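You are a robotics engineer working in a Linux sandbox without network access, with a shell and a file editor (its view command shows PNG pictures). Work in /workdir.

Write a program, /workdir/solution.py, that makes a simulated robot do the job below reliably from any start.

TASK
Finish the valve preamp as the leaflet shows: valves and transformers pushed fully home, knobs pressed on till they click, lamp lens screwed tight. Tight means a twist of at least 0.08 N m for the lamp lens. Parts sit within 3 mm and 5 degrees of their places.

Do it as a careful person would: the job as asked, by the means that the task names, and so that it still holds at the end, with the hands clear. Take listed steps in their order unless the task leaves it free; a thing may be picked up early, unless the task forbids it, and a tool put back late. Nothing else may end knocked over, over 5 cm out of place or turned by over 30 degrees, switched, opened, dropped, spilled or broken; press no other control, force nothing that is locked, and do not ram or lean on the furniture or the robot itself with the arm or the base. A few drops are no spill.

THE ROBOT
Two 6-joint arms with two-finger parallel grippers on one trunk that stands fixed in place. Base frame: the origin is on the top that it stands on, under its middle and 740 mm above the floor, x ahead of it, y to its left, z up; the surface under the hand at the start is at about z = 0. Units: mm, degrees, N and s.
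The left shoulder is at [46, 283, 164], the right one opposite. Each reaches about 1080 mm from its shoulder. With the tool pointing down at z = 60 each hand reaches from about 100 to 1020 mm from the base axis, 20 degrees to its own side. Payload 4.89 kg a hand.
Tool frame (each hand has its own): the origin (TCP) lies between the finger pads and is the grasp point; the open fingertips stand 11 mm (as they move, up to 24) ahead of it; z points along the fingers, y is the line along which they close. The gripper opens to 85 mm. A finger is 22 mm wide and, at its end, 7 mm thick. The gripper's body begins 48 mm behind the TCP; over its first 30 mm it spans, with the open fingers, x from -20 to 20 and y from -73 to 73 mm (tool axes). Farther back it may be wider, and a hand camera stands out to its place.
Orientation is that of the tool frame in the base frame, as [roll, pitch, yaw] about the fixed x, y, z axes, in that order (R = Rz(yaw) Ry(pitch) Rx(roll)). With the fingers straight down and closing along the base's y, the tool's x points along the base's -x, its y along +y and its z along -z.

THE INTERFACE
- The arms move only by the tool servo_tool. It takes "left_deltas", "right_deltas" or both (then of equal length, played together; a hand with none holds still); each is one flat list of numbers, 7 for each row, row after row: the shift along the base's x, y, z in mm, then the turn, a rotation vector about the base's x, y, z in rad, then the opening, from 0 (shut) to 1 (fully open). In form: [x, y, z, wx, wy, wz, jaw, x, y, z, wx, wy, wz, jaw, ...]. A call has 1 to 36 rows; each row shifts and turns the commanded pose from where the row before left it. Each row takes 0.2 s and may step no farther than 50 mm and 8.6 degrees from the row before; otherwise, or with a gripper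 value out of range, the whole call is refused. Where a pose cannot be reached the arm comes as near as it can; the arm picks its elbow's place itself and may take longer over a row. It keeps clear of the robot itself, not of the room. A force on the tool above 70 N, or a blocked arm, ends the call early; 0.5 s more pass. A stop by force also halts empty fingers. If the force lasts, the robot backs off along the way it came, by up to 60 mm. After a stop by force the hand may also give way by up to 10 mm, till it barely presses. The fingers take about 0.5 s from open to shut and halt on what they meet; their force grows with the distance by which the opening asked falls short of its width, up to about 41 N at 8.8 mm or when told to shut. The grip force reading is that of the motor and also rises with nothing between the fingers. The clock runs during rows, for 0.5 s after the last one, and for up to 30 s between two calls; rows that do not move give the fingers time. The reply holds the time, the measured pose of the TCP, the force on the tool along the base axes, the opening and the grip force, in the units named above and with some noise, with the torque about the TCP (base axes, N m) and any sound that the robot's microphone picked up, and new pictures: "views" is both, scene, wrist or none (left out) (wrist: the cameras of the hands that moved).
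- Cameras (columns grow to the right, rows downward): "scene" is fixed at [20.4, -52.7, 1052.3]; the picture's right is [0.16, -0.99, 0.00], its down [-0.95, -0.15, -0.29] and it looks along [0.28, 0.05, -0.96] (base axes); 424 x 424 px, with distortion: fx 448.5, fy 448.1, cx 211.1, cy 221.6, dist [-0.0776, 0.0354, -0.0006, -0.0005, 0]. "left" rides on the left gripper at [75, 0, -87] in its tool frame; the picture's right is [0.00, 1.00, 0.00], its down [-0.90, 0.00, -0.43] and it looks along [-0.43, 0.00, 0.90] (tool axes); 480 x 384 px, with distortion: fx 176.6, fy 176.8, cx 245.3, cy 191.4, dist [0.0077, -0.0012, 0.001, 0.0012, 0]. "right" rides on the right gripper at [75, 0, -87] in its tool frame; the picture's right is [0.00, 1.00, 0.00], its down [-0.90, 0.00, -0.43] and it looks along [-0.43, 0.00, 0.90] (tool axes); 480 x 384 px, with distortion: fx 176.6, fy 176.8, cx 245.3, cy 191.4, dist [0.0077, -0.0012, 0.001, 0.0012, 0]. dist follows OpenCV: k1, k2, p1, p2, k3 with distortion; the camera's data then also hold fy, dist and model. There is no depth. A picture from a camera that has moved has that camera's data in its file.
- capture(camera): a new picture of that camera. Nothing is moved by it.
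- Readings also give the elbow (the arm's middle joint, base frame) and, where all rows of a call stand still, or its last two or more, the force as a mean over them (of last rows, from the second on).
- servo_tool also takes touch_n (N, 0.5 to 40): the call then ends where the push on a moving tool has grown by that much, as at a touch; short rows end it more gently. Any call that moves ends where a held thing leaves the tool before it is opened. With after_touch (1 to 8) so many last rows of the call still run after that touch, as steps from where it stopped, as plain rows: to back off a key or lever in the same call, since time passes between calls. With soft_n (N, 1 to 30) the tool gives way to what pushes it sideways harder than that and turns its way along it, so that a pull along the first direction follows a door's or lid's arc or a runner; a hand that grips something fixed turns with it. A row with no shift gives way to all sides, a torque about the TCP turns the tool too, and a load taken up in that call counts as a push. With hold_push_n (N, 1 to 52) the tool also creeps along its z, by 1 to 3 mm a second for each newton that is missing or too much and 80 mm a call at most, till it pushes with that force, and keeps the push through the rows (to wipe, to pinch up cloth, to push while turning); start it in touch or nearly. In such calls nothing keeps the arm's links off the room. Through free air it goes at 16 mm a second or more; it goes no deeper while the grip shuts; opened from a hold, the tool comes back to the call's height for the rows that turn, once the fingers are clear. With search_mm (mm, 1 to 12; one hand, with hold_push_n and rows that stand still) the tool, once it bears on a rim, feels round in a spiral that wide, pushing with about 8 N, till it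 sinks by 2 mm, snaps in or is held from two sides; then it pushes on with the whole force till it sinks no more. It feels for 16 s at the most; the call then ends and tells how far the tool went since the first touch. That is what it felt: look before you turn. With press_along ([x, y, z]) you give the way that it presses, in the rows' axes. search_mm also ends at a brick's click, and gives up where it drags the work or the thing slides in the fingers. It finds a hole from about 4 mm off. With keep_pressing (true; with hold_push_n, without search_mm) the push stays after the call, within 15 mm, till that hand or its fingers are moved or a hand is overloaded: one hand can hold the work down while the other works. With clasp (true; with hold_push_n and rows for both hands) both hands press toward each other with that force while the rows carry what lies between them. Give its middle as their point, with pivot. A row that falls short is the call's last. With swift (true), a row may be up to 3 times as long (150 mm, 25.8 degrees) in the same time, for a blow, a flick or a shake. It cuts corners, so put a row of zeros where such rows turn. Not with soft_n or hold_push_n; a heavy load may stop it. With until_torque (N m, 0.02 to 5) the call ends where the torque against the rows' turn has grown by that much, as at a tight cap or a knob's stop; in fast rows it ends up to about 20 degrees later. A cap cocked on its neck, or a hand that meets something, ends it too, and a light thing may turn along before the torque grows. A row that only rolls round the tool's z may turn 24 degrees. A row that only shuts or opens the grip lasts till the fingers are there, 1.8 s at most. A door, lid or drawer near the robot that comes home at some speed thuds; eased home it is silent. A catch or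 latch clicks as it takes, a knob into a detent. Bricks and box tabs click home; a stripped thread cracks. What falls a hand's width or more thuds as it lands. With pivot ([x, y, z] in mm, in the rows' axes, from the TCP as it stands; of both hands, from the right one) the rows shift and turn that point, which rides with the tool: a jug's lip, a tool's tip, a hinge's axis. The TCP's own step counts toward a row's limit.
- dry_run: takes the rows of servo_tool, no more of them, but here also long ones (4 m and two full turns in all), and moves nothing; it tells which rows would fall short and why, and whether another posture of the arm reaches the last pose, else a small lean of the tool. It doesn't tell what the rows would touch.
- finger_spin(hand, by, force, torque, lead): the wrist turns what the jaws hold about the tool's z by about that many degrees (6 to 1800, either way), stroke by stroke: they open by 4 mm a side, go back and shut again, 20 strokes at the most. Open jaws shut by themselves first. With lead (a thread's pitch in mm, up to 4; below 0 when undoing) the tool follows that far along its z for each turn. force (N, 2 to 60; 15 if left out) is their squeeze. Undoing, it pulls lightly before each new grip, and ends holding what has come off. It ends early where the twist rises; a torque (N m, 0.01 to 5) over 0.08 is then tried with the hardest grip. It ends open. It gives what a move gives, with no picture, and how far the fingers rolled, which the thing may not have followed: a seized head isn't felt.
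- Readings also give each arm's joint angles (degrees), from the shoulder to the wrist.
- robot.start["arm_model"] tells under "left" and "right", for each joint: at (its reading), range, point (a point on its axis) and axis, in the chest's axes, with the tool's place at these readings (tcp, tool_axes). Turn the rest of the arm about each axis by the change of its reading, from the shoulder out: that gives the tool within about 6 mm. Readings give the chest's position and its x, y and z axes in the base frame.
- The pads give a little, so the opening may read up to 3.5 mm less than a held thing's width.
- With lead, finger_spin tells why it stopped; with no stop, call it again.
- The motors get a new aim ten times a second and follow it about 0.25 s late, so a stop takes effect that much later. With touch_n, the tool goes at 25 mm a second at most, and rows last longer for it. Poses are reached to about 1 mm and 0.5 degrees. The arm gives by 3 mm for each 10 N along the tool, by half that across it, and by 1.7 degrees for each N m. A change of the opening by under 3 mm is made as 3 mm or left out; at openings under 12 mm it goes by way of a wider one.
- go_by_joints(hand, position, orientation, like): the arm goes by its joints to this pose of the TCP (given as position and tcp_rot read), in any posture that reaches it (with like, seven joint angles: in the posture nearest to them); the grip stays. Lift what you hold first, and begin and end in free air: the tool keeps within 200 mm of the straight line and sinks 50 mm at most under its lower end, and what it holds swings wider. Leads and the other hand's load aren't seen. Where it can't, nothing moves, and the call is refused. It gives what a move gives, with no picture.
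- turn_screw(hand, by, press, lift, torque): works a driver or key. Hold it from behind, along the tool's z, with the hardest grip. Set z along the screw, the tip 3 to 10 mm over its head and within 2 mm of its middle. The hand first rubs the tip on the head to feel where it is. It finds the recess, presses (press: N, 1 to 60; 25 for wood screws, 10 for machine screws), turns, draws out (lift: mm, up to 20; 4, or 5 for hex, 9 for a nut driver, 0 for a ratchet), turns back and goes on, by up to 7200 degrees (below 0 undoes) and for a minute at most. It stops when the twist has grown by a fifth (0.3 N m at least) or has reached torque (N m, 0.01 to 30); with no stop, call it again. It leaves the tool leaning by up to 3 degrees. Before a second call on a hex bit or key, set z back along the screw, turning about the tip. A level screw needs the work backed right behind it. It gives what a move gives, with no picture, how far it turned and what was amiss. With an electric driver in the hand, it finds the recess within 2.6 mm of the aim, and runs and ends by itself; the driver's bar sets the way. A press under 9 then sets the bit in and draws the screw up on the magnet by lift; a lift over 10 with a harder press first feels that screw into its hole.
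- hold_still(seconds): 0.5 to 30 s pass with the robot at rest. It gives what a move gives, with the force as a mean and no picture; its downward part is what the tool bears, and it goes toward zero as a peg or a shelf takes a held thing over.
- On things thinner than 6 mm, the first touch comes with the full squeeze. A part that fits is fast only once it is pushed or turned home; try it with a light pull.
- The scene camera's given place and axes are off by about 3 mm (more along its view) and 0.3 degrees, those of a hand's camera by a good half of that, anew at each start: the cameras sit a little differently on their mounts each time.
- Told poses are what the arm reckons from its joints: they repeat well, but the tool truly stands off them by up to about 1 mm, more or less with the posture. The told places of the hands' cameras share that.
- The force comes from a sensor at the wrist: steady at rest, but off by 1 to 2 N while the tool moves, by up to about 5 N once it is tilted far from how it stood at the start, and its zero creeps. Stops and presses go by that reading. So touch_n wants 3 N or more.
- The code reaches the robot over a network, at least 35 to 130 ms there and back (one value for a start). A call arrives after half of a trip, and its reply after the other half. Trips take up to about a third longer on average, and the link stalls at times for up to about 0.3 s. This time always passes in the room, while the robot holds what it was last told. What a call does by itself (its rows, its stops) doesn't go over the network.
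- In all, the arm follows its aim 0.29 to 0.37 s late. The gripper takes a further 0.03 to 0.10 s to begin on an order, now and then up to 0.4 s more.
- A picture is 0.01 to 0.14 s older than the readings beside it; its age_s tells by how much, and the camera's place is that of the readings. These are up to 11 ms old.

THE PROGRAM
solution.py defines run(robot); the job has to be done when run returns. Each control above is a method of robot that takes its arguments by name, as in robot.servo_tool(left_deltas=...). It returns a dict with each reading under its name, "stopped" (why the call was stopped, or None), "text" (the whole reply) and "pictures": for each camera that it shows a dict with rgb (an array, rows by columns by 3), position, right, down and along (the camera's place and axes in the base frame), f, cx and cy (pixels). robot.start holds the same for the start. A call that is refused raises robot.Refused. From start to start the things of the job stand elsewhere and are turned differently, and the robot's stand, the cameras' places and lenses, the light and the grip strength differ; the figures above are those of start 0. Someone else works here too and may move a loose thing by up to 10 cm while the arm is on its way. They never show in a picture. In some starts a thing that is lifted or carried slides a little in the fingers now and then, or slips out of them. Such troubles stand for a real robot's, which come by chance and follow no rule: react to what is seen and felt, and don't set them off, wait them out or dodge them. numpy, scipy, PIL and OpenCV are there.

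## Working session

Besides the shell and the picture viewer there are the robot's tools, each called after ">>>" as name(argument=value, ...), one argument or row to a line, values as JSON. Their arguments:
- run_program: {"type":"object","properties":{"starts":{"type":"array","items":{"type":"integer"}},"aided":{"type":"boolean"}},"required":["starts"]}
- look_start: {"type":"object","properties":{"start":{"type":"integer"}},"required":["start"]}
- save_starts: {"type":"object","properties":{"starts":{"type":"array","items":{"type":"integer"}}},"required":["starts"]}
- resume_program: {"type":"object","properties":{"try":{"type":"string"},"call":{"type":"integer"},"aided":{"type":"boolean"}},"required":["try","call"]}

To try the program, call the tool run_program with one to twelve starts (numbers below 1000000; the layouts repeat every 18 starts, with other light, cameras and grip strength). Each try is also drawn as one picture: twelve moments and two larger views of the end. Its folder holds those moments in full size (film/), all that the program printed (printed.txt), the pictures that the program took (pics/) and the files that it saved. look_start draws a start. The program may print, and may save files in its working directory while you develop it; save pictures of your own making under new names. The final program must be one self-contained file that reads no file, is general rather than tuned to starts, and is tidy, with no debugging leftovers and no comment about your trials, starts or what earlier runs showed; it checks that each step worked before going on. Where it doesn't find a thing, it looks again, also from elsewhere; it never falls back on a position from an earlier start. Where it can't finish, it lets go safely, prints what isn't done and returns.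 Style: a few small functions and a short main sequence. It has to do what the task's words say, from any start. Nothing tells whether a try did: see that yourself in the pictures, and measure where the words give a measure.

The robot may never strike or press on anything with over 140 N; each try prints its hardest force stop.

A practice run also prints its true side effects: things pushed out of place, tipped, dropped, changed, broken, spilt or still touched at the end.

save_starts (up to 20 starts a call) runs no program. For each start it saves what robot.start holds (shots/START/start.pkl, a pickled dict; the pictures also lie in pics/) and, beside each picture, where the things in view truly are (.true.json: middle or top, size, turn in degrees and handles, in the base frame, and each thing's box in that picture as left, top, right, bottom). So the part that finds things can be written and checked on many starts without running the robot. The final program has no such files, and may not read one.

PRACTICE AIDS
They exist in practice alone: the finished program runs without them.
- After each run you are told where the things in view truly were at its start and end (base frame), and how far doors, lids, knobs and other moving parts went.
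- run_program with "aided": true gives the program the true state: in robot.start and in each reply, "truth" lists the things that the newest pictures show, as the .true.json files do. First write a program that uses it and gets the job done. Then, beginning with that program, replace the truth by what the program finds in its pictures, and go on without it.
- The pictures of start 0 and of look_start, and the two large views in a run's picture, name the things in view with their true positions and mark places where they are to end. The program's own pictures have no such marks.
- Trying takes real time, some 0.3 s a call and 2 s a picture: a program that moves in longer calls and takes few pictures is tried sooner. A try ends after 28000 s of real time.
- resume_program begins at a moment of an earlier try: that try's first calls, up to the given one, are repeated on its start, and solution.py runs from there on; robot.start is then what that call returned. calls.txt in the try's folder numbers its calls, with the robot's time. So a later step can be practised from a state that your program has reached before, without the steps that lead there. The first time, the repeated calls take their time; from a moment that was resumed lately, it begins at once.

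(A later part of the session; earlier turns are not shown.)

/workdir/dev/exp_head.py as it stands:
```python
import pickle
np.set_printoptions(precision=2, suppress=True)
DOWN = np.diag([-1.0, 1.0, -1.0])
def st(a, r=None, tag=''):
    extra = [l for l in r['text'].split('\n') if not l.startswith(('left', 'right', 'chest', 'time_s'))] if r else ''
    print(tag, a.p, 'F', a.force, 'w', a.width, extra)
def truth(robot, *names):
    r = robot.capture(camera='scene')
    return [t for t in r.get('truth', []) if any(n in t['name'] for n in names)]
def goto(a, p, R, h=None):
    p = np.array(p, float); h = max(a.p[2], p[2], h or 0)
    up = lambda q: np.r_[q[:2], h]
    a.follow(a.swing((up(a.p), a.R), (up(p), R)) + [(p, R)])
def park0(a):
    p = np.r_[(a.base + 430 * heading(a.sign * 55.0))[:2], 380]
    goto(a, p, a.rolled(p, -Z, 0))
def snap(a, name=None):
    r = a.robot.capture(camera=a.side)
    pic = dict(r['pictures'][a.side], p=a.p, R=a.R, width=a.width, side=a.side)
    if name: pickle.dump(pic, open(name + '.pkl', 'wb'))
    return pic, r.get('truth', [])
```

```bash
cd /workdir; wc -l src/*.py solution.py; cat build.sh
```

```text
    45 src/00_head.py
   164 src/10_arm.py
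   122 src/20_view.py
    89 src/30_chassis.py
   221 src/40_shapes.py
   162 src/50_bench.py
   222 src/60_plans.py
   186 src/70_world.py
    83 src/75_ways.py
   211 src/80_work.py
    35 src/90_main.py
  1540 solution.py
  3080 total
#!/bin/sh
# usage: build.sh [experiment.py]  (with an experiment, the main module is left out unless KEEP=1)
if [ -n "$1" ]; then
  if [ -n "$KEEP" ]; then cat src/*.py dev/exp_head.py "$1" > solution.py; else cat $(ls src/*.py | grep -v main) dev/exp_head.py "$1" > solution.py; fi
else cat src/*.py > solution.py; fi
cat src/*.py > dev/lib.py
```

```bash
cd /workdir; cat src/00_head.py src/10_arm.py src/20_view.py
```

```text
"""Finish the valve preamp: plug in the valves and transformers, press on the knobs, screw in the lens.

The wrist cameras are calibrated on the chassis's sockets and then survey the bench. Each part is
found by fitting its shape to the pictures, picked up where the fingers have room, passed to the
other hand if it has to be set upright, and pushed home by feel. Units: mm, degrees, N.
"""
import itertools
from contextlib import suppress
from dataclasses import dataclass, replace
from functools import cache, lru_cache

import cv2
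import numpy as np
from scipy.optimize import least_squares
from scipy.spatial.transform import Rotation

X, Y, Z = np.eye(3)


class Setback(Exception):
    """A step did not work out; the caller may look again and retry."""


def unit(v):
    return v / np.linalg.norm(v, axis=-1, keepdims=True)


def turn(axis, degrees):
    return Rotation.from_rotvec(np.radians(degrees) * unit(axis)).as_matrix()


def heading(degrees):
    return np.stack([np.cos(np.radians(degrees)), np.sin(np.radians(degrees)), 0 * degrees], -1)


def angle(a, b):
    return np.degrees(np.arccos(np.clip(unit(a) @ unit(b), -1, 1)))


def frame(z, y):
    """Tool axes with the fingers pointing along z and closing as nearly as possible along y."""
    x = unit(np.cross(y, z))
    return np.stack([x, np.cross(z, x), z], -1)


# ---------------------------------------------------------------- the arms

FULL_OPENING = 85.0
TOOL_LENGTH, WRIST_LINK, SIDE_OFFSET, UPPER_ARM, FOREARM = 242.0, 100.0, 134.0, 425.0, 392.0
CAMERA_MOUNT, CAMERA_SIGHT = np.array([75.0, 0.0, -87.0]), np.array([-0.43, 0.0, 0.903])


def tip_reach(opening):
    """How far the fingertips stand ahead of the TCP at this opening."""
    return np.sqrt(57.5 ** 2 - (opening / 2 - 5.7) ** 2) - 33


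def hand_pieces(opening):
    """The gripper as stacks of rectangles (z, x from, x to, y from, y to) in the tool frame."""
    pad, tip = opening / 2, tip_reach(opening)
    finger = np.array([(tip, -11, 11, pad, pad + 7), (tip - 5.5, -11, 11, pad, pad + 7.5),
                       (tip - 7, -11, 11, pad, pad + 13.5), (tip - 35, -11, 11, pad, pad + 14),
                       (tip - 42, -14, 14, pad, pad + 21), (tip - 49, -16, 16, pad, pad + 31),
                       (-70, -20, 20, 0, max(66, pad + 27)), (-95, -20, 20, 0, 68)])
    body = np.array([(-48, -20, 20, -22, 22), (-78, -32, 32, -40, 40), (-190, -42, 42, -42, 42)])
    camera = np.array([(-68, 30, 105, -28, 28), (-130, 30, 105, -28, 28)])
    return finger, finger * (1, 1, 1, -1, -1), body, camera


def corners(piece):
    return piece[:, [[1, 3, 0], [2, 3, 0], [2, 4, 0], [1, 4, 0]]].astype(float)


def along_line(points, spacing):
    """The polyline through the points (first axis), cut into steps no longer than the spacing."""
    steps = [np.linspace(a, b, int(np.linalg.norm(b - a, axis=-1).max() / spacing) + 1, endpoint=False)
             for a, b in zip(points, points[1:])]
    return np.concatenate(steps + [points[-1:]])


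@cache
def hand_points(opening):
    """Points on the gripper's surface, densest near the fingertips."""
    rings = [ring for piece in hand_pieces(opening) for ring in along_line(corners(piece), 6)]
    rings = [ring for k, ring in enumerate(rings) if ring[0, 2] > -45 or k % 3 == 0]
    return np.concatenate([along_line(ring[[0, 1, 2, 3, 0]], 5 if ring[0, 2] > -45 else 14) for ring in rings])


class Arm:
    """One arm: its readings, its kinematics and its plain moves."""

    def __init__(self, robot, side):
        self.robot, self.side, self.sign = robot, side, 1 if side == "left" else -1
        self.base = np.add(robot.start["chest position"], robot.start["arm_model"][side]["point"][0])
        self.offset = np.zeros(3)        # from this arm's reckoning to the common frame
        self.hand_eye = np.zeros(6)      # how its camera sits on the mount
        self.table_colour = None         # how the table looks to that camera
        self.held = None                 # the part in its fingers, in the tool frame
        self.note(robot.start)
        self.opening = min(self.width, FULL_OPENING)

    def note(self, reply):
        self.p = np.array(reply[self.side + "_position"]) + self.offset
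        self.R = Rotation.from_euler("xyz", reply[self.side + "_tcp_rot"], degrees=True).as_matrix()
        self.force = np.array(reply[self.side + "_contact_force"])
        self.width = reply[self.side + "_width"]
        return reply

    def shift_reckoning(self, by):
        self.offset, self.p = self.offset + by, self.p + by

    def wrist_axes(self, p, z):
        """The normal of the arm's plane and the axis of its fifth joint, for a tool at p along z."""
        v = p - TOOL_LENGTH * z - self.base
        lean = np.arcsin(np.minimum(1, SIDE_OFFSET / np.hypot(v[..., 0], v[..., 1])))
        normal = heading(np.degrees(np.arctan2(v[..., 1], v[..., 0]) + self.sign * lean) + 90)
        return normal, unit(np.cross(z, normal))

    def rolled(self, p, z, roll):
        """Tool axes at p along z with the last joint at this angle."""
        return turn(z, roll) @ frame(z, np.cross(self.wrist_axes(p, z)[1], z))

    def roll(self, p, R):
        x = self.rolled(p, R[:, 2], 0)[:, 0] @ R
        return np.degrees(np.arctan2(-x[1], x[0]))

    def links(self, p, R):
        """Points along the wrist and forearm at this pose, or None if it is out of reach."""
        normal, fifth = self.wrist_axes(p, R[:, 2])
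        wrist = p - TOOL_LENGTH * R[:, 2]
        outer = wrist - WRIST_LINK * fifth
        inner = outer + self.sign * SIDE_OFFSET * normal
        span = np.linalg.norm(inner - self.base)
        if not 150 < span < UPPER_ARM + FOREARM - 8 or abs(self.roll(p, R)) > 168 \
                or np.hypot(*(wrist - self.base)[:2]) < SIDE_OFFSET + 30:
            return None
        lift = np.degrees(np.arccos((UPPER_ARM ** 2 + span ** 2 - FOREARM ** 2) / (2 * UPPER_ARM * span)))
        elbow = self.base + UPPER_ARM * turn(normal, -lift) @ unit(inner - self.base)
        return along_line(np.array([wrist, outer, inner, elbow]), 40)

    def swing(self, start, end):
        """Poses from start to end that go round the arm's base and keep the last joint in its range."""
        def polar(p, R):
            azimuth = np.degrees(np.arctan2(*(p - self.base)[1::-1]))
            return np.r_[azimuth, np.hypot(*(p - self.base)[:2]), p[2], turn(Z, -azimuth) @ R[:, 2], self.roll(p, R)]

        a, b = polar(*start), polar(*end)
        steps = max(np.linalg.norm(end[0] - start[0]) / 36, (abs(b[-1] - a[-1]) + angle(a[3:6], b[3:6])) / 8, abs(b[0] - a[0]) / 7)
        poses = []
        for azimuth, radius, height, *z, roll in np.linspace(a, b, int(steps) + 2):
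            p = np.r_[(self.base + radius * heading(azimuth))[:2], height]
            poses.append((p, self.rolled(p, turn(Z, azimuth) @ unit(np.array(z)), roll)))
        return poses

    def rows(self, poses, step, step_turn):
        """Rows for servo_tool that lead through the poses in steps of at most this size."""
        poses = [(self.p, self.R)] + list(poses)
        legs = [np.r_[q - p, Rotation.from_matrix(S @ R.T).as_rotvec()] for (p, R), (q, S) in zip(poses, poses[1:])]
        counts = [int(max(np.linalg.norm(leg[:3]) / step, np.degrees(np.linalg.norm(leg[3:])) / step_turn)) + 1
                  for leg in legs]
        return [np.r_[leg / n, self.opening / FULL_OPENING] for leg, n in zip(legs, counts) for _ in range(n)]

    def still(self, count):
        return [np.r_[np.zeros(6), self.opening / FULL_OPENING]] * count

    def deltas(self, rows):
        return {self.side + "_deltas": np.ravel(rows).tolist()}

    def servo(self, rows, **options):
        reply = self.note(self.robot.servo_tool(**self.deltas(rows), **options))
        if self.held and self.width < self.held.kind.radius:
            name, self.held = self.held.kind.name, None
            raise Setback(f"the {name} slipped out of the {self.side} hand")
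        return reply

    def can_follow(self, poses):
        rows = self.rows(poses[::-1][::len(poses) // 25 + 1][::-1], 1000, 90)
        return "every row is in reach" in self.robot.dry_run(**self.deltas(rows))["text"]

    def follow(self, poses, step=45):
        """Move through free air and check that the last pose was reached."""
        rows = self.rows(poses, step, 8.2) + self.still(1)
        for first in range(0, len(rows), 36):
            reply = self.servo(rows[first:first + 36])
            if reply["stopped"]:
                raise Setback(f"the {self.side} arm was stopped: {reply['stopped']}")
        if np.linalg.norm(self.p - poses[-1][0]) > 8:
            raise Setback(f"the {self.side} arm fell short")

    def shift(self, by, step=20):
        self.follow([(self.p + by, self.R)], step)

    def settle(self, p, R):
        """Close in on a nearby pose."""
        for _ in range(3):
            if np.linalg.norm(self.p - p) > 0.3 or Rotation.from_matrix(R @ self.R.T).magnitude() > 0.006:
                self.servo(self.rows([(p, R)], 15, 5) + self.still(2))

    def feel(self, p, R, force, step=4):
        """Move slowly to a pose; tell whether something was touched on the way."""
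        rows = self.rows([(p, R)], max(step, np.linalg.norm(p - self.p) / 33), 3)
        return bool(self.servo(rows + self.still(1), touch_n=force)["stopped"])

    def grip(self, opening):
        self.opening = float(np.clip(opening, 0, FULL_OPENING))
        self.servo(self.still(1))
        return self.servo(self.still(2))


# ---------------------------------------------------------------- pictures

CHROMA = np.array([[1, 1, 1], [3, -3, 0], [0, 3, -3]], np.float32).T / 3     # log RGB to brightness and two hues
MATERIALS = {     # brightness, red over green, green over blue, all relative to the table; then their spreads
    "table": (0.00, 0.00, 0.00, 0.15, 0.02, 0.04),
    "rack": (0.01, 0.05, -0.01, 0.20, 0.05, 0.08),
    "paper": (0.01, -0.10, -0.17, 0.47, 0.07, 0.04),
    "cream": (0.26, -0.05, -0.06, 0.21, 0.03, 0.04),
    "ribs": (-0.15, -0.03, 0.03, 0.22, 0.03, 0.05),
    "pins": (-0.19, -0.07, -0.09, 0.38, 0.04, 0.09),
    "glass": (-0.33, -0.08, -0.08, 0.23, 0.05, 0.07),
    "black": (-0.62, -0.15, -0.08, 0.34, 0.07, 0.11),
    "bakelite": (-0.54, -0.06, -0.03, 0.40, 0.05, 0.11),
    "steel": (-0.07, -0.06, -0.11, 0.40, 0.13, 0.15),
    "brown": (-0.31, 0.21, 0.11, 0.25, 0.08, 0.11),
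    "red": (-0.33, 0.54, -0.04, 0.32, 0.20, 0.10),
    "blue": (-0.28, -0.38, -0.59, 0.26, 0.12, 0.11),
    "orange": (-0.17, 0.30, 0.42, 0.18, 0.06, 0.22),
    "yellow": (0.08, 0.07, 0.42, 0.20, 0.05, 0.15),
}
MATERIAL_INDEX = {name: k for k, name in enumerate(MATERIALS)}


def blur(image, sigma):
    return cv2.GaussianBlur(image, (0, 0), sigma)


class View:
    """One picture of a wrist camera, without lens distortion, with the hand's own fingers masked."""

    def __init__(self, arm, picture):
        self.arm = arm
        self.lens = np.array([[picture["f"], 0, picture["cx"]], [0, picture["fy"], picture["cy"]], [0, 0, 1]])
        rgb = cv2.undistort(picture["rgb"], self.lens, np.array(picture["dist"], float))
        self.log = blur(np.log(rgb.astype(np.float32) + 10), 0.7)
        self.told = np.array(picture["position"]), np.array([picture[k] for k in ("right", "down", "along")])
        self.place(arm.hand_eye)
        self.clear = np.pad(np.ones(np.subtract(rgb.shape[:2], 8), np.float32), 4)
        self.hide_hand(arm)

    def place(self, hand_eye):
        position, axes = self.told
        self.origin = position + self.arm.offset + hand_eye[:3] @ axes
        self.axes = Rotation.from_rotvec(np.radians(hand_eye[3:])).as_matrix() @ axes

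    def hide(self, points):
        """Leave out the part of the picture that these points span."""
        points = points[(points - self.origin) @ self.axes[2] > 5]
        if len(points) > 2:
            outline = cv2.convexHull(self.project(points).round().astype(np.int32))
            cv2.fillConvexPoly(self.clear, outline, 0)
            cv2.polylines(self.clear, [outline], True, 0, 5)

    def hide_hand(self, arm):
        for piece in hand_pieces(arm.width)[:3]:
            rings = corners(piece) @ arm.R.T + arm.p
            for pair in zip(rings, rings[1:]):
                self.hide(np.concatenate(pair))

    def project(self, points):
        q = (points - self.origin).astype(np.float32) @ (self.lens @ self.axes).T.astype(np.float32)
        return q[..., :2] / np.maximum(q[..., 2:], 1e-3)

    def sample(self, image, points):
        """The image's values at a two-dimensional array of points in space."""
        return cv2.remap(image, self.project(points), None, cv2.INTER_LINEAR)

    def steepness(self, points):
        return (self.origin[2] - points[..., 2]) / np.linalg.norm(self.origin - points, axis=-1)

    def sort_colours(self):
        """Work out, for each pixel and material, how surely it shows that and not the bench."""
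        colour = self.log @ CHROMA - self.arm.table_colour
        wood = self.clear * (np.hypot(colour[..., 1] - 0.04, colour[..., 2]) < 0.08) * (colour[..., 0] > -1.0) + 1e-3
        scale = 4000 / self.origin[2]
        colour[..., 0] -= blur(wood * colour[..., 0], scale) / blur(wood, scale)
        table = np.array(list(MATERIALS.values()), np.float32)
        distance = (((colour[:, :, None] - table[:, :3]) / table[:, 3:]) ** 2).sum(-1)
        density = (1 + distance / 6) ** -4.5 / table[:, 3:].prod(1)
        weights = np.where(np.arange(len(table)) < 2, 1, 0.1).astype(np.float32)      # table and rack are the commonest
        rivals = (density @ weights)[..., None] - density * weights + 6
        self.colour = colour
        self.shows = (density / (density + rivals)).astype(np.float16)


def table_colour(views):
    """The commonest colour in the pictures, which is that of the table."""
    colours = np.concatenate([view.log[::4, ::4][view.clear[::4, ::4] > 0] for view in views]) @ CHROMA
    mode = np.median(colours, 0)
    for radius in (0.1, 0.06, 0.04, 0.04):
        mode = np.median(colours[np.hypot(*(colours - mode)[:, 1:].T / [[1], [2]]) < radius], 0)
    return mode


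def grid(centre, half, step, axes=np.eye(3)):
    """A level grid of points round the centre; rows go along the first axis."""
    a, b = np.meshgrid(*[np.arange(-h, h + step / 2, step) for h in half], indexing="ij")
    return centre + a[..., None] * axes[:, 0] + b[..., None] * axes[:, 1]


def fine_detail(views, points, step):
    """What the views show at these points, seen from above, without the slow changes of light."""
    total, weights = 0, 1e-3
    for view in views:
        clear = view.sample(view.clear, points)
        bright = view.sample(view.log, points).mean(-1)
        detail = bright - blur(bright * clear, 12 / step) / (blur(clear, 12 / step) + 1e-3)
        weight = clear * view.steepness(points) ** 8
        total, weights = total + weight * np.clip(detail, -0.6, 0.6), weights + weight
    return (total / weights).astype(np.float32)


def best_match(image, template):
    """The score of the best match and its shift from the middle, in fractions of a cell."""
    dither = 0.03 * (np.indices(image.shape).sum(0) % 2).astype(np.float32)      # so that nothing blank can match
    scores = cv2.matchTemplate(image + dither, template, cv2.TM_CCOEFF_NORMED)
    peak = np.array(np.unravel_index(scores[1:-1, 1:-1].argmax(), np.subtract(scores.shape, 2))) + 1
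    near = scores[peak[0] - 1:peak[0] + 2, peak[1] - 1:peak[1] + 2]
    between = [(c - a) / (2 * (2 * b - a - c) + 1e-9) for a, b, c in (near[:, 1], near[1])]
    return near[1, 1], peak + np.clip(between, -1, 1) - (np.array(scores.shape) - 1) / 2
```

```bash
cd /workdir; cat src/30_chassis.py src/40_shapes.py
```

```text
# ---------------------------------------------------------------- the chassis

SOCKET_TOP, DECK_TOP = 52.0, 50.0
SOCKETS = {"RECTIFIER": (55, 30), "DRIVER": (55, -37), "OUTPUT": (55, -104),
           "MIC IN": (-8, 104), "GAIN A": (-8, 35), "GAIN B": (-8, -35), "LINE OUT": (-8, -104)}
POSTS = {"first shaft": (-60, 104), "second shaft": (-60, 35), "third shaft": (-60, -35), "POWER": (-60, -104)}
SOCKET_POINTS = np.array([(x, y, SOCKET_TOP) for x, y in SOCKETS.values()])
DECK_HALF = (88, 144)


@dataclass(eq=False)
class Placed:
    """Where a thing that stands on the table is."""
    position: np.ndarray
    yaw: float

    @property
    def axes(self):
        return turn(Z, self.yaw)

    def at(self, points):
        return self.position + np.asarray(points, float) @ self.axes.T


def socket_pattern(offsets):
    """A socket's look at these offsets from its middle: a bright disc with nine holes."""
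    radius = np.linalg.norm(offsets[..., :2], axis=-1)
    pins = np.linalg.norm(offsets[..., None, :] - 8.7 * heading(45.0 * np.arange(8)), axis=-1).min(-1)
    return ((radius > 3.6) & (radius < 16) & (pins > 1.9)).astype(np.float32)


def match_deck(views, guess, pattern, step, span, turns):
    """The place near the guess at which the deck looks most like the pattern (one cell a millimetre)."""
    half = np.hypot(*DECK_HALF) + span
    half = step * (half // step)
    seen = blur(fine_detail(views, grid(guess.at(DECK_TOP * Z), (half, half), step, guess.axes), step), 0.8)
    pattern = np.ascontiguousarray(blur(pattern, 0.5 * step)[::step, ::step])
    middle = (len(seen) - 1) / 2
    found = []
    for by in turns:
        upright = cv2.warpAffine(seen, cv2.getRotationMatrix2D((middle, middle), -by, 1), seen.shape)
        score, shift = best_match(upright, pattern)
        found.append((score, Placed(guess.at(turn(Z, by) @ np.r_[shift * step, 0]), guess.yaw + by)))
    return max(found, key=lambda match: match[0])


def find_deck(views, guess, pattern, span):
    """Search widely for the deck, then closely; give the score of the match and the chassis's place."""
    for step, span, turns in ((4, span, np.arange(-180, 180, 4)), (2, 12, np.arange(-4, 4.1, 1)),
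                              (1, 4, np.arange(-1.05, 1.1, 0.1))):
        score, guess = match_deck(views, guess, pattern, step, span, turns)
    return score, guess


def bare_deck():
    points = grid(SOCKET_TOP * Z, DECK_HALF, 1)
    pattern = blur(sum(socket_pattern(points - socket) for socket in SOCKET_POINTS), 1.5)
    return pattern - blur(pattern, 12)


def calibrate(views, chassis):
    """From one camera's views of the sockets: how it sits on its mount, and where it sees the chassis."""
    step = 0.5
    template = blur(socket_pattern(grid(0, (12, 12), step)), 1.6)
    sightings = []
    for view, (k, socket) in itertools.product(views, enumerate(chassis.at(SOCKET_POINTS))):
        patch = grid(socket, (20, 20), step, chassis.axes)
        if view.sample(view.clear, patch).min() > 0:
            score, shift = best_match(np.exp(view.sample(view.log, patch).mean(-1)), template)
            if score > 0.7:
                sightings.append((view, k, view.project(socket + chassis.axes @ np.r_[shift * step, 0])))
    if len(sightings) < 10:
        raise Setback("too few sockets were seen")

    def errors(x):
        for view in views:
            view.place(x[:6])
        sockets = Placed(chassis.position + x[6:9], chassis.yaw + x[9]).at(SOCKET_POINTS)
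        misses = [view.project(sockets[k]) - pixel for view, k, pixel in sightings]
        return np.r_[np.ravel(misses), x[:6] * (0.1, 0.1, 0.1, 1, 1, 1), 0.5 * x[8]]

    fit = least_squares(errors, np.zeros(10), slopes(errors), loss="soft_l1", f_scale=0.5)
    return fit.x[:6], Placed(chassis.position + fit.x[6:9], chassis.yaw + fit.x[9])


def slopes(function, step=0.05):
    return lambda x: np.transpose([(function(x + d) - function(x - d)) / (2 * step) for d in step * np.eye(len(x))])


# ---------------------------------------------------------------- shapes and how they are found

@dataclass
class Shape:
    """Points on a thing's surface, with their normals, areas, materials and, on edges, the edges' directions."""
    points: np.ndarray
    normals: np.ndarray
    areas: np.ndarray
    materials: np.ndarray
    edges: np.ndarray
    curved: np.ndarray

    @staticmethod
    def of(samples):
        return Shape(*[np.array(column) for column in zip(*samples)])


def lathe(profile, spacing):
    """The shape that a profile of (height, radius, material up to there) makes round its axis."""
    samples = []
    middle = profile[-1][0] / 2
    steps = np.diff([point[:2] for point in profile], axis=0)
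    sharp = [True] + [angle(a, b) > 35 or p[2] != q[2] for a, b, p, q in zip(steps, steps[1:], profile[1:], profile[2:])] + [True]
    for k, (rise, flare) in enumerate(steps):
        length, material = np.hypot(rise, flare), profile[k + 1][2]
        count = int(length / spacing) + 1
        rings = [((n + 0.5) / count, False) for n in range(count)]
        rings += [(end, True) for end in (0, 1) if sharp[k + end] and material != "pins" and spacing < 5]
        for t, is_edge in rings:
            height, radius = profile[k][0] + t * rise, profile[k][1] + t * flare
            around = int(2 * np.pi * radius / spacing) + 1
            for out in heading((np.arange(around) + t * count / 2) * 360 / around) if radius > 1 else ():
                samples.append((radius * out + (height - middle) * Z, (rise * out - flare * Z) / length,
                                0 if is_edge else length / count * 2 * np.pi * radius / around, MATERIAL_INDEX[material],
                                np.cross(Z, out) * is_edge, not is_edge and rise > 0 and material != "pins"))
    return Shape.of(samples)


def panels(faces, lines, spacing):
    """The shape made of flat faces (corner, two sides, material) with edges along the given lines."""
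    samples = []
    for corner, first, second, material in faces:
        normal = np.cross(first, second)
        shares = [(np.arange(n) + 0.5) / n for n in (int(np.linalg.norm(side) / spacing) + 1 for side in (first, second))]
        area = np.linalg.norm(normal) / len(shares[0]) / len(shares[1])
        samples += [(corner + a * first + b * second, unit(normal), area, MATERIAL_INDEX[material], 0 * Z, False)
                    for a, b in itertools.product(*shares)]
    for line in lines:
        line = along_line(np.array(line, float), spacing / 2)
        samples += [((p + q) / 2, Z, 0, 0, unit(q - p), False) for p, q in zip(line, line[1:])]
    return Shape.of(samples)


def colour_match(shape, positions, axes, views):
    """For each pose, how well every material of the shape shows where it should (0 to 1)."""
    on = shape.areas > 0
    materials = shape.materials[on]
    members = (materials[:, None] == np.unique(materials)) * shape.areas[on, None]
    points = (positions[:, None] + shape.points[on] @ axes.transpose(0, 2, 1)).astype(np.float32)
    agreed, seen = np.zeros((2, len(positions), members.shape[1]))
    for view in views:
        steepness = view.steepness(positions) if len(views) > 6 else np.ones(len(positions))
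        near = np.flatnonzero(steepness > 0.75)
        u, v = np.clip(view.project(points[near]) + 0.5, 0, np.subtract(view.clear.shape[::-1], 1)).astype(int).T
        toward = np.einsum("pi,pij->pj", unit(view.origin - positions[near]), axes[near])
        weights = np.maximum(toward @ shape.normals[on].T, 0) * view.clear[v.T, u.T] * steepness[near, None] ** 6
        agreed[near] += weights * view.shows[v.T, u.T, materials] @ members
        seen[near] += weights @ members
    shares = np.sqrt(seen) + 1e-9
    return np.exp((shares * np.log(0.03 + agreed / (seen + 0.02 * members.sum(0)))).sum(1) / shares.sum(1))


def outline(shape, position, axes, view):
    """Pairs of points, in the shape's frame, just either side of the edges that this view shows."""
    sight = (view.origin - position) @ axes - shape.points
    facing = (unit(sight) * shape.normals).sum(1)
    rim = shape.curved & (np.abs(facing) < 0.11)
    shown = rim | (shape.edges.any(1) & (facing > 0.1))
    across = np.where(rim[:, None], shape.normals, np.cross(shape.edges, sight))[shown]
    across = unit(across) * 1.2 * np.linalg.norm(sight[shown], axis=1, keepdims=True) / view.lens[0, 0]
    pairs = np.stack([shape.points[shown] + across, shape.points[shown] - across])
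    return pairs[:, view.sample(view.clear, position + pairs @ axes.T).min(0) > 0.99] if shown.any() else pairs


def edge_match(outlines, positions, axes, views):
    """For each pose, how strongly the pictures change across its edges (0 to 1)."""
    strengths = [np.zeros((len(positions), 20))]
    for pairs, view in zip(outlines, views):
        if pairs.size:
            outer, inner = (view.sample(view.log, positions[:, None] + side @ axes.transpose(0, 2, 1)) for side in pairs)
            change = np.linalg.norm((outer - inner) @ CHROMA * (1, 2, 1.5), axis=-1)
            strengths.append(change / (change + 0.3))
    return np.concatenate(strengths, 1).mean(1)


def nearest(views, point, count=5):
    """The views that show this point best."""
    def merit(view):
        return view.sample(view.clear, point[None, None])[0, 0] * view.steepness(point) ** 2 / np.linalg.norm(view.origin - point)
    return sorted((view for view in views if merit(view) > 0), key=merit, reverse=True)[:count]


def refine(shape, position, axes, views, spread, rounds=12):
    """Fit a pose to the views; the spread holds the likely errors along and about the pose's own axes."""
    random = np.random.default_rng(0)
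    root = np.diag(np.array(spread, float))
    for k in range(rounds):
        steps = random.standard_normal((120, 6)) @ root
        steps[0] = 0
        positions = position + steps[:, :3] @ axes.T
        turned = axes @ Rotation.from_rotvec(np.radians(steps[:, 3:])).as_matrix()
        colours = colour_match(shape, positions, turned, views)
        edges = edge_match([outline(shape, position, axes, view) for view in views], positions, turned, views)
        best = np.argsort(-(edges + colours * (0.5 if k < rounds / 2 else 0.2)))[:15]
        mean = steps[best].mean(0)
        position, axes = position + axes @ mean[:3], axes @ Rotation.from_rotvec(np.radians(mean[3:])).as_matrix()
        root = np.linalg.qr(np.vstack([0.45 * root, 0.22 * (steps[best] - mean), 0.4 * mean]), "r")
    return position, axes, colours[best[0]], edges[best[0]]


def search(shape, positions, axes, views, count, apart):
    """The few poses, well apart from each other, at which the shape's colours match best."""
    scores = np.concatenate([colour_match(shape, positions[k:k + 4000], axes[k:k + 4000], views)
                             for k in range(0, len(positions), 4000)] + [np.zeros(0)])
    found = []
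    while len(found) < count and scores.max(initial=0) > 0.12:
        k = scores.argmax()
        found.append((positions[k], axes[k]))
        scores[(np.linalg.norm(positions - positions[k], axis=1) < apart) & ((axes * axes[k]).sum((1, 2)) > 1.6)] = 0
    return found


@dataclass(eq=False)
class Kind:
    """A kind of part. All heights are measured from its foot."""
    name: str
    profile: list
    hold: float          # how far down the fingertips reach when they take it from above
    sides: tuple         # where it may be taken from the side, best first
    home: float = 38     # the height of its foot over the table when it is home
    pins: float = 14

    def __post_init__(self):
        heights, radii = np.array([point[:2] for point in self.profile], float).T
        self.length, self.radius = heights[-1], radii.max()
        self.rough, self.fine = lathe(self.profile, min(9, self.length / 4)), lathe(self.profile, min(3, self.length / 10))
        self.section = along_line(np.c_[heights, radii], 0.7)
        self.skin = np.concatenate([radius * heading(np.arange(0, 360, 2.0)) + (height - self.length / 2) * Z
                                    for height, radius in self.section])

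    def width(self, low, high):
        return 2 * self.section[(self.section[:, 0] >= low) & (self.section[:, 0] <= high), 1].max()


def plug(base, base_top):
    return [(0, 0, None), (0, 4, "pins"), (3, 9.5, "pins"), (14, 9.5, "pins"), (14, 15.8, base), (base_top, 15.8, base)]


def glass(*points):
    return [(height, radius, "glass") for height, radius in points]


def transformer(colour, length):
    return plug("black", 19.5) + [(19.5, 17, colour), (31.5, 17, colour), (36.5, 17.3, "steel"), (length - 1, 17, colour), (length, 0, colour)]


TALL = Kind("tall glass valve", plug("brown", 32) + glass((32, 14.6), (54, 19.2), (62, 20.6), (68, 21.2), (74, 20.4), (92, 14.4),
                                                          (103, 13.2), (108, 11), (111, 6), (112, 0)), 56, (24, 20, 66, 60, 72, 10))
SHORT = Kind("short glass valve", plug("cream", 32) + glass((32, 14.4), (66, 14.4), (75, 12.9), (79.5, 10.7), (83, 6), (84, 0)),
             44, (25, 20, 30, 46, 52, 58, 64, 16, 10))
METAL = Kind("metal valve", plug("bakelite", 32) + [(32, 14.7, "steel"), (36.5, 14.7, "steel"), (36.5, 12.7, "steel"),
                                                    (65, 12.7, "black"), (66, 0, "black")], 40, (25, 20, 30, 16, 50, 56, 62, 10, 68))
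RED = Kind("red transformer", transformer("red", 58), 32, (32, 26, 38, 21, 44, 50, 55, 13, 61))
BLUE = Kind("blue transformer", transformer("blue", 68), 38, (34, 28, 40, 22, 46, 52, 58, 64, 13, 71))
KNOB = Kind("knob", [(0, 0, None), (0, 13.3, "cream"), (1.5, 13.3, "cream"), (3.5, 10.8, "cream"), (19.5, 10.4, "ribs"),
                     (20, 0, "cream")], 5.5, (12,), home=54.5, pins=0)
LENS = Kind("lamp lens", [(0, 0, None), (0, 10.6, "steel"), (11, 10.6, "steel"), (12, 9.4, "steel"), (15, 8.6, "orange"),
                          (17.7, 6.3, "orange"), (19.4, 3.4, "orange"), (20, 0, "orange")], 3.5, (8,), home=55, pins=0)
KIT = {BLUE: 1, RED: 1, TALL: 1, SHORT: 2, METAL: 2, LENS: 1, KNOB: 3}      # the most distinctive first


@dataclass(eq=False)
class Part:
    """A part, the pose of its middle, and how well its colours and edges were seen there."""
    kind: Kind
    position: np.ndarray
    axes: np.ndarray
    colour: float = 0.0
    edge: float = 0.0
    inspected: bool = False

    @property
    def score(self):
        return self.edge * self.colour ** 0.4

    @property
    def seen(self):
        return self.colour > 0.17 and self.edge > 0.27

    @property
    def axis(self):
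        return self.axes[:, 2]

    @property
    def standing(self):
        return abs(self.axis[2]) > 0.75

    @property
    def skin(self):
        return self.position + self.kind.skin @ self.axes.T

    def at(self, height):
        return self.position + (height - self.kind.length / 2) * self.axis

    def moved(self, p, R=np.eye(3)):
        return replace(self, position=p + R @ self.position, axes=R @ self.axes)

    def relative(self, p, R):
        return self.moved(-p @ R, R.T)
```

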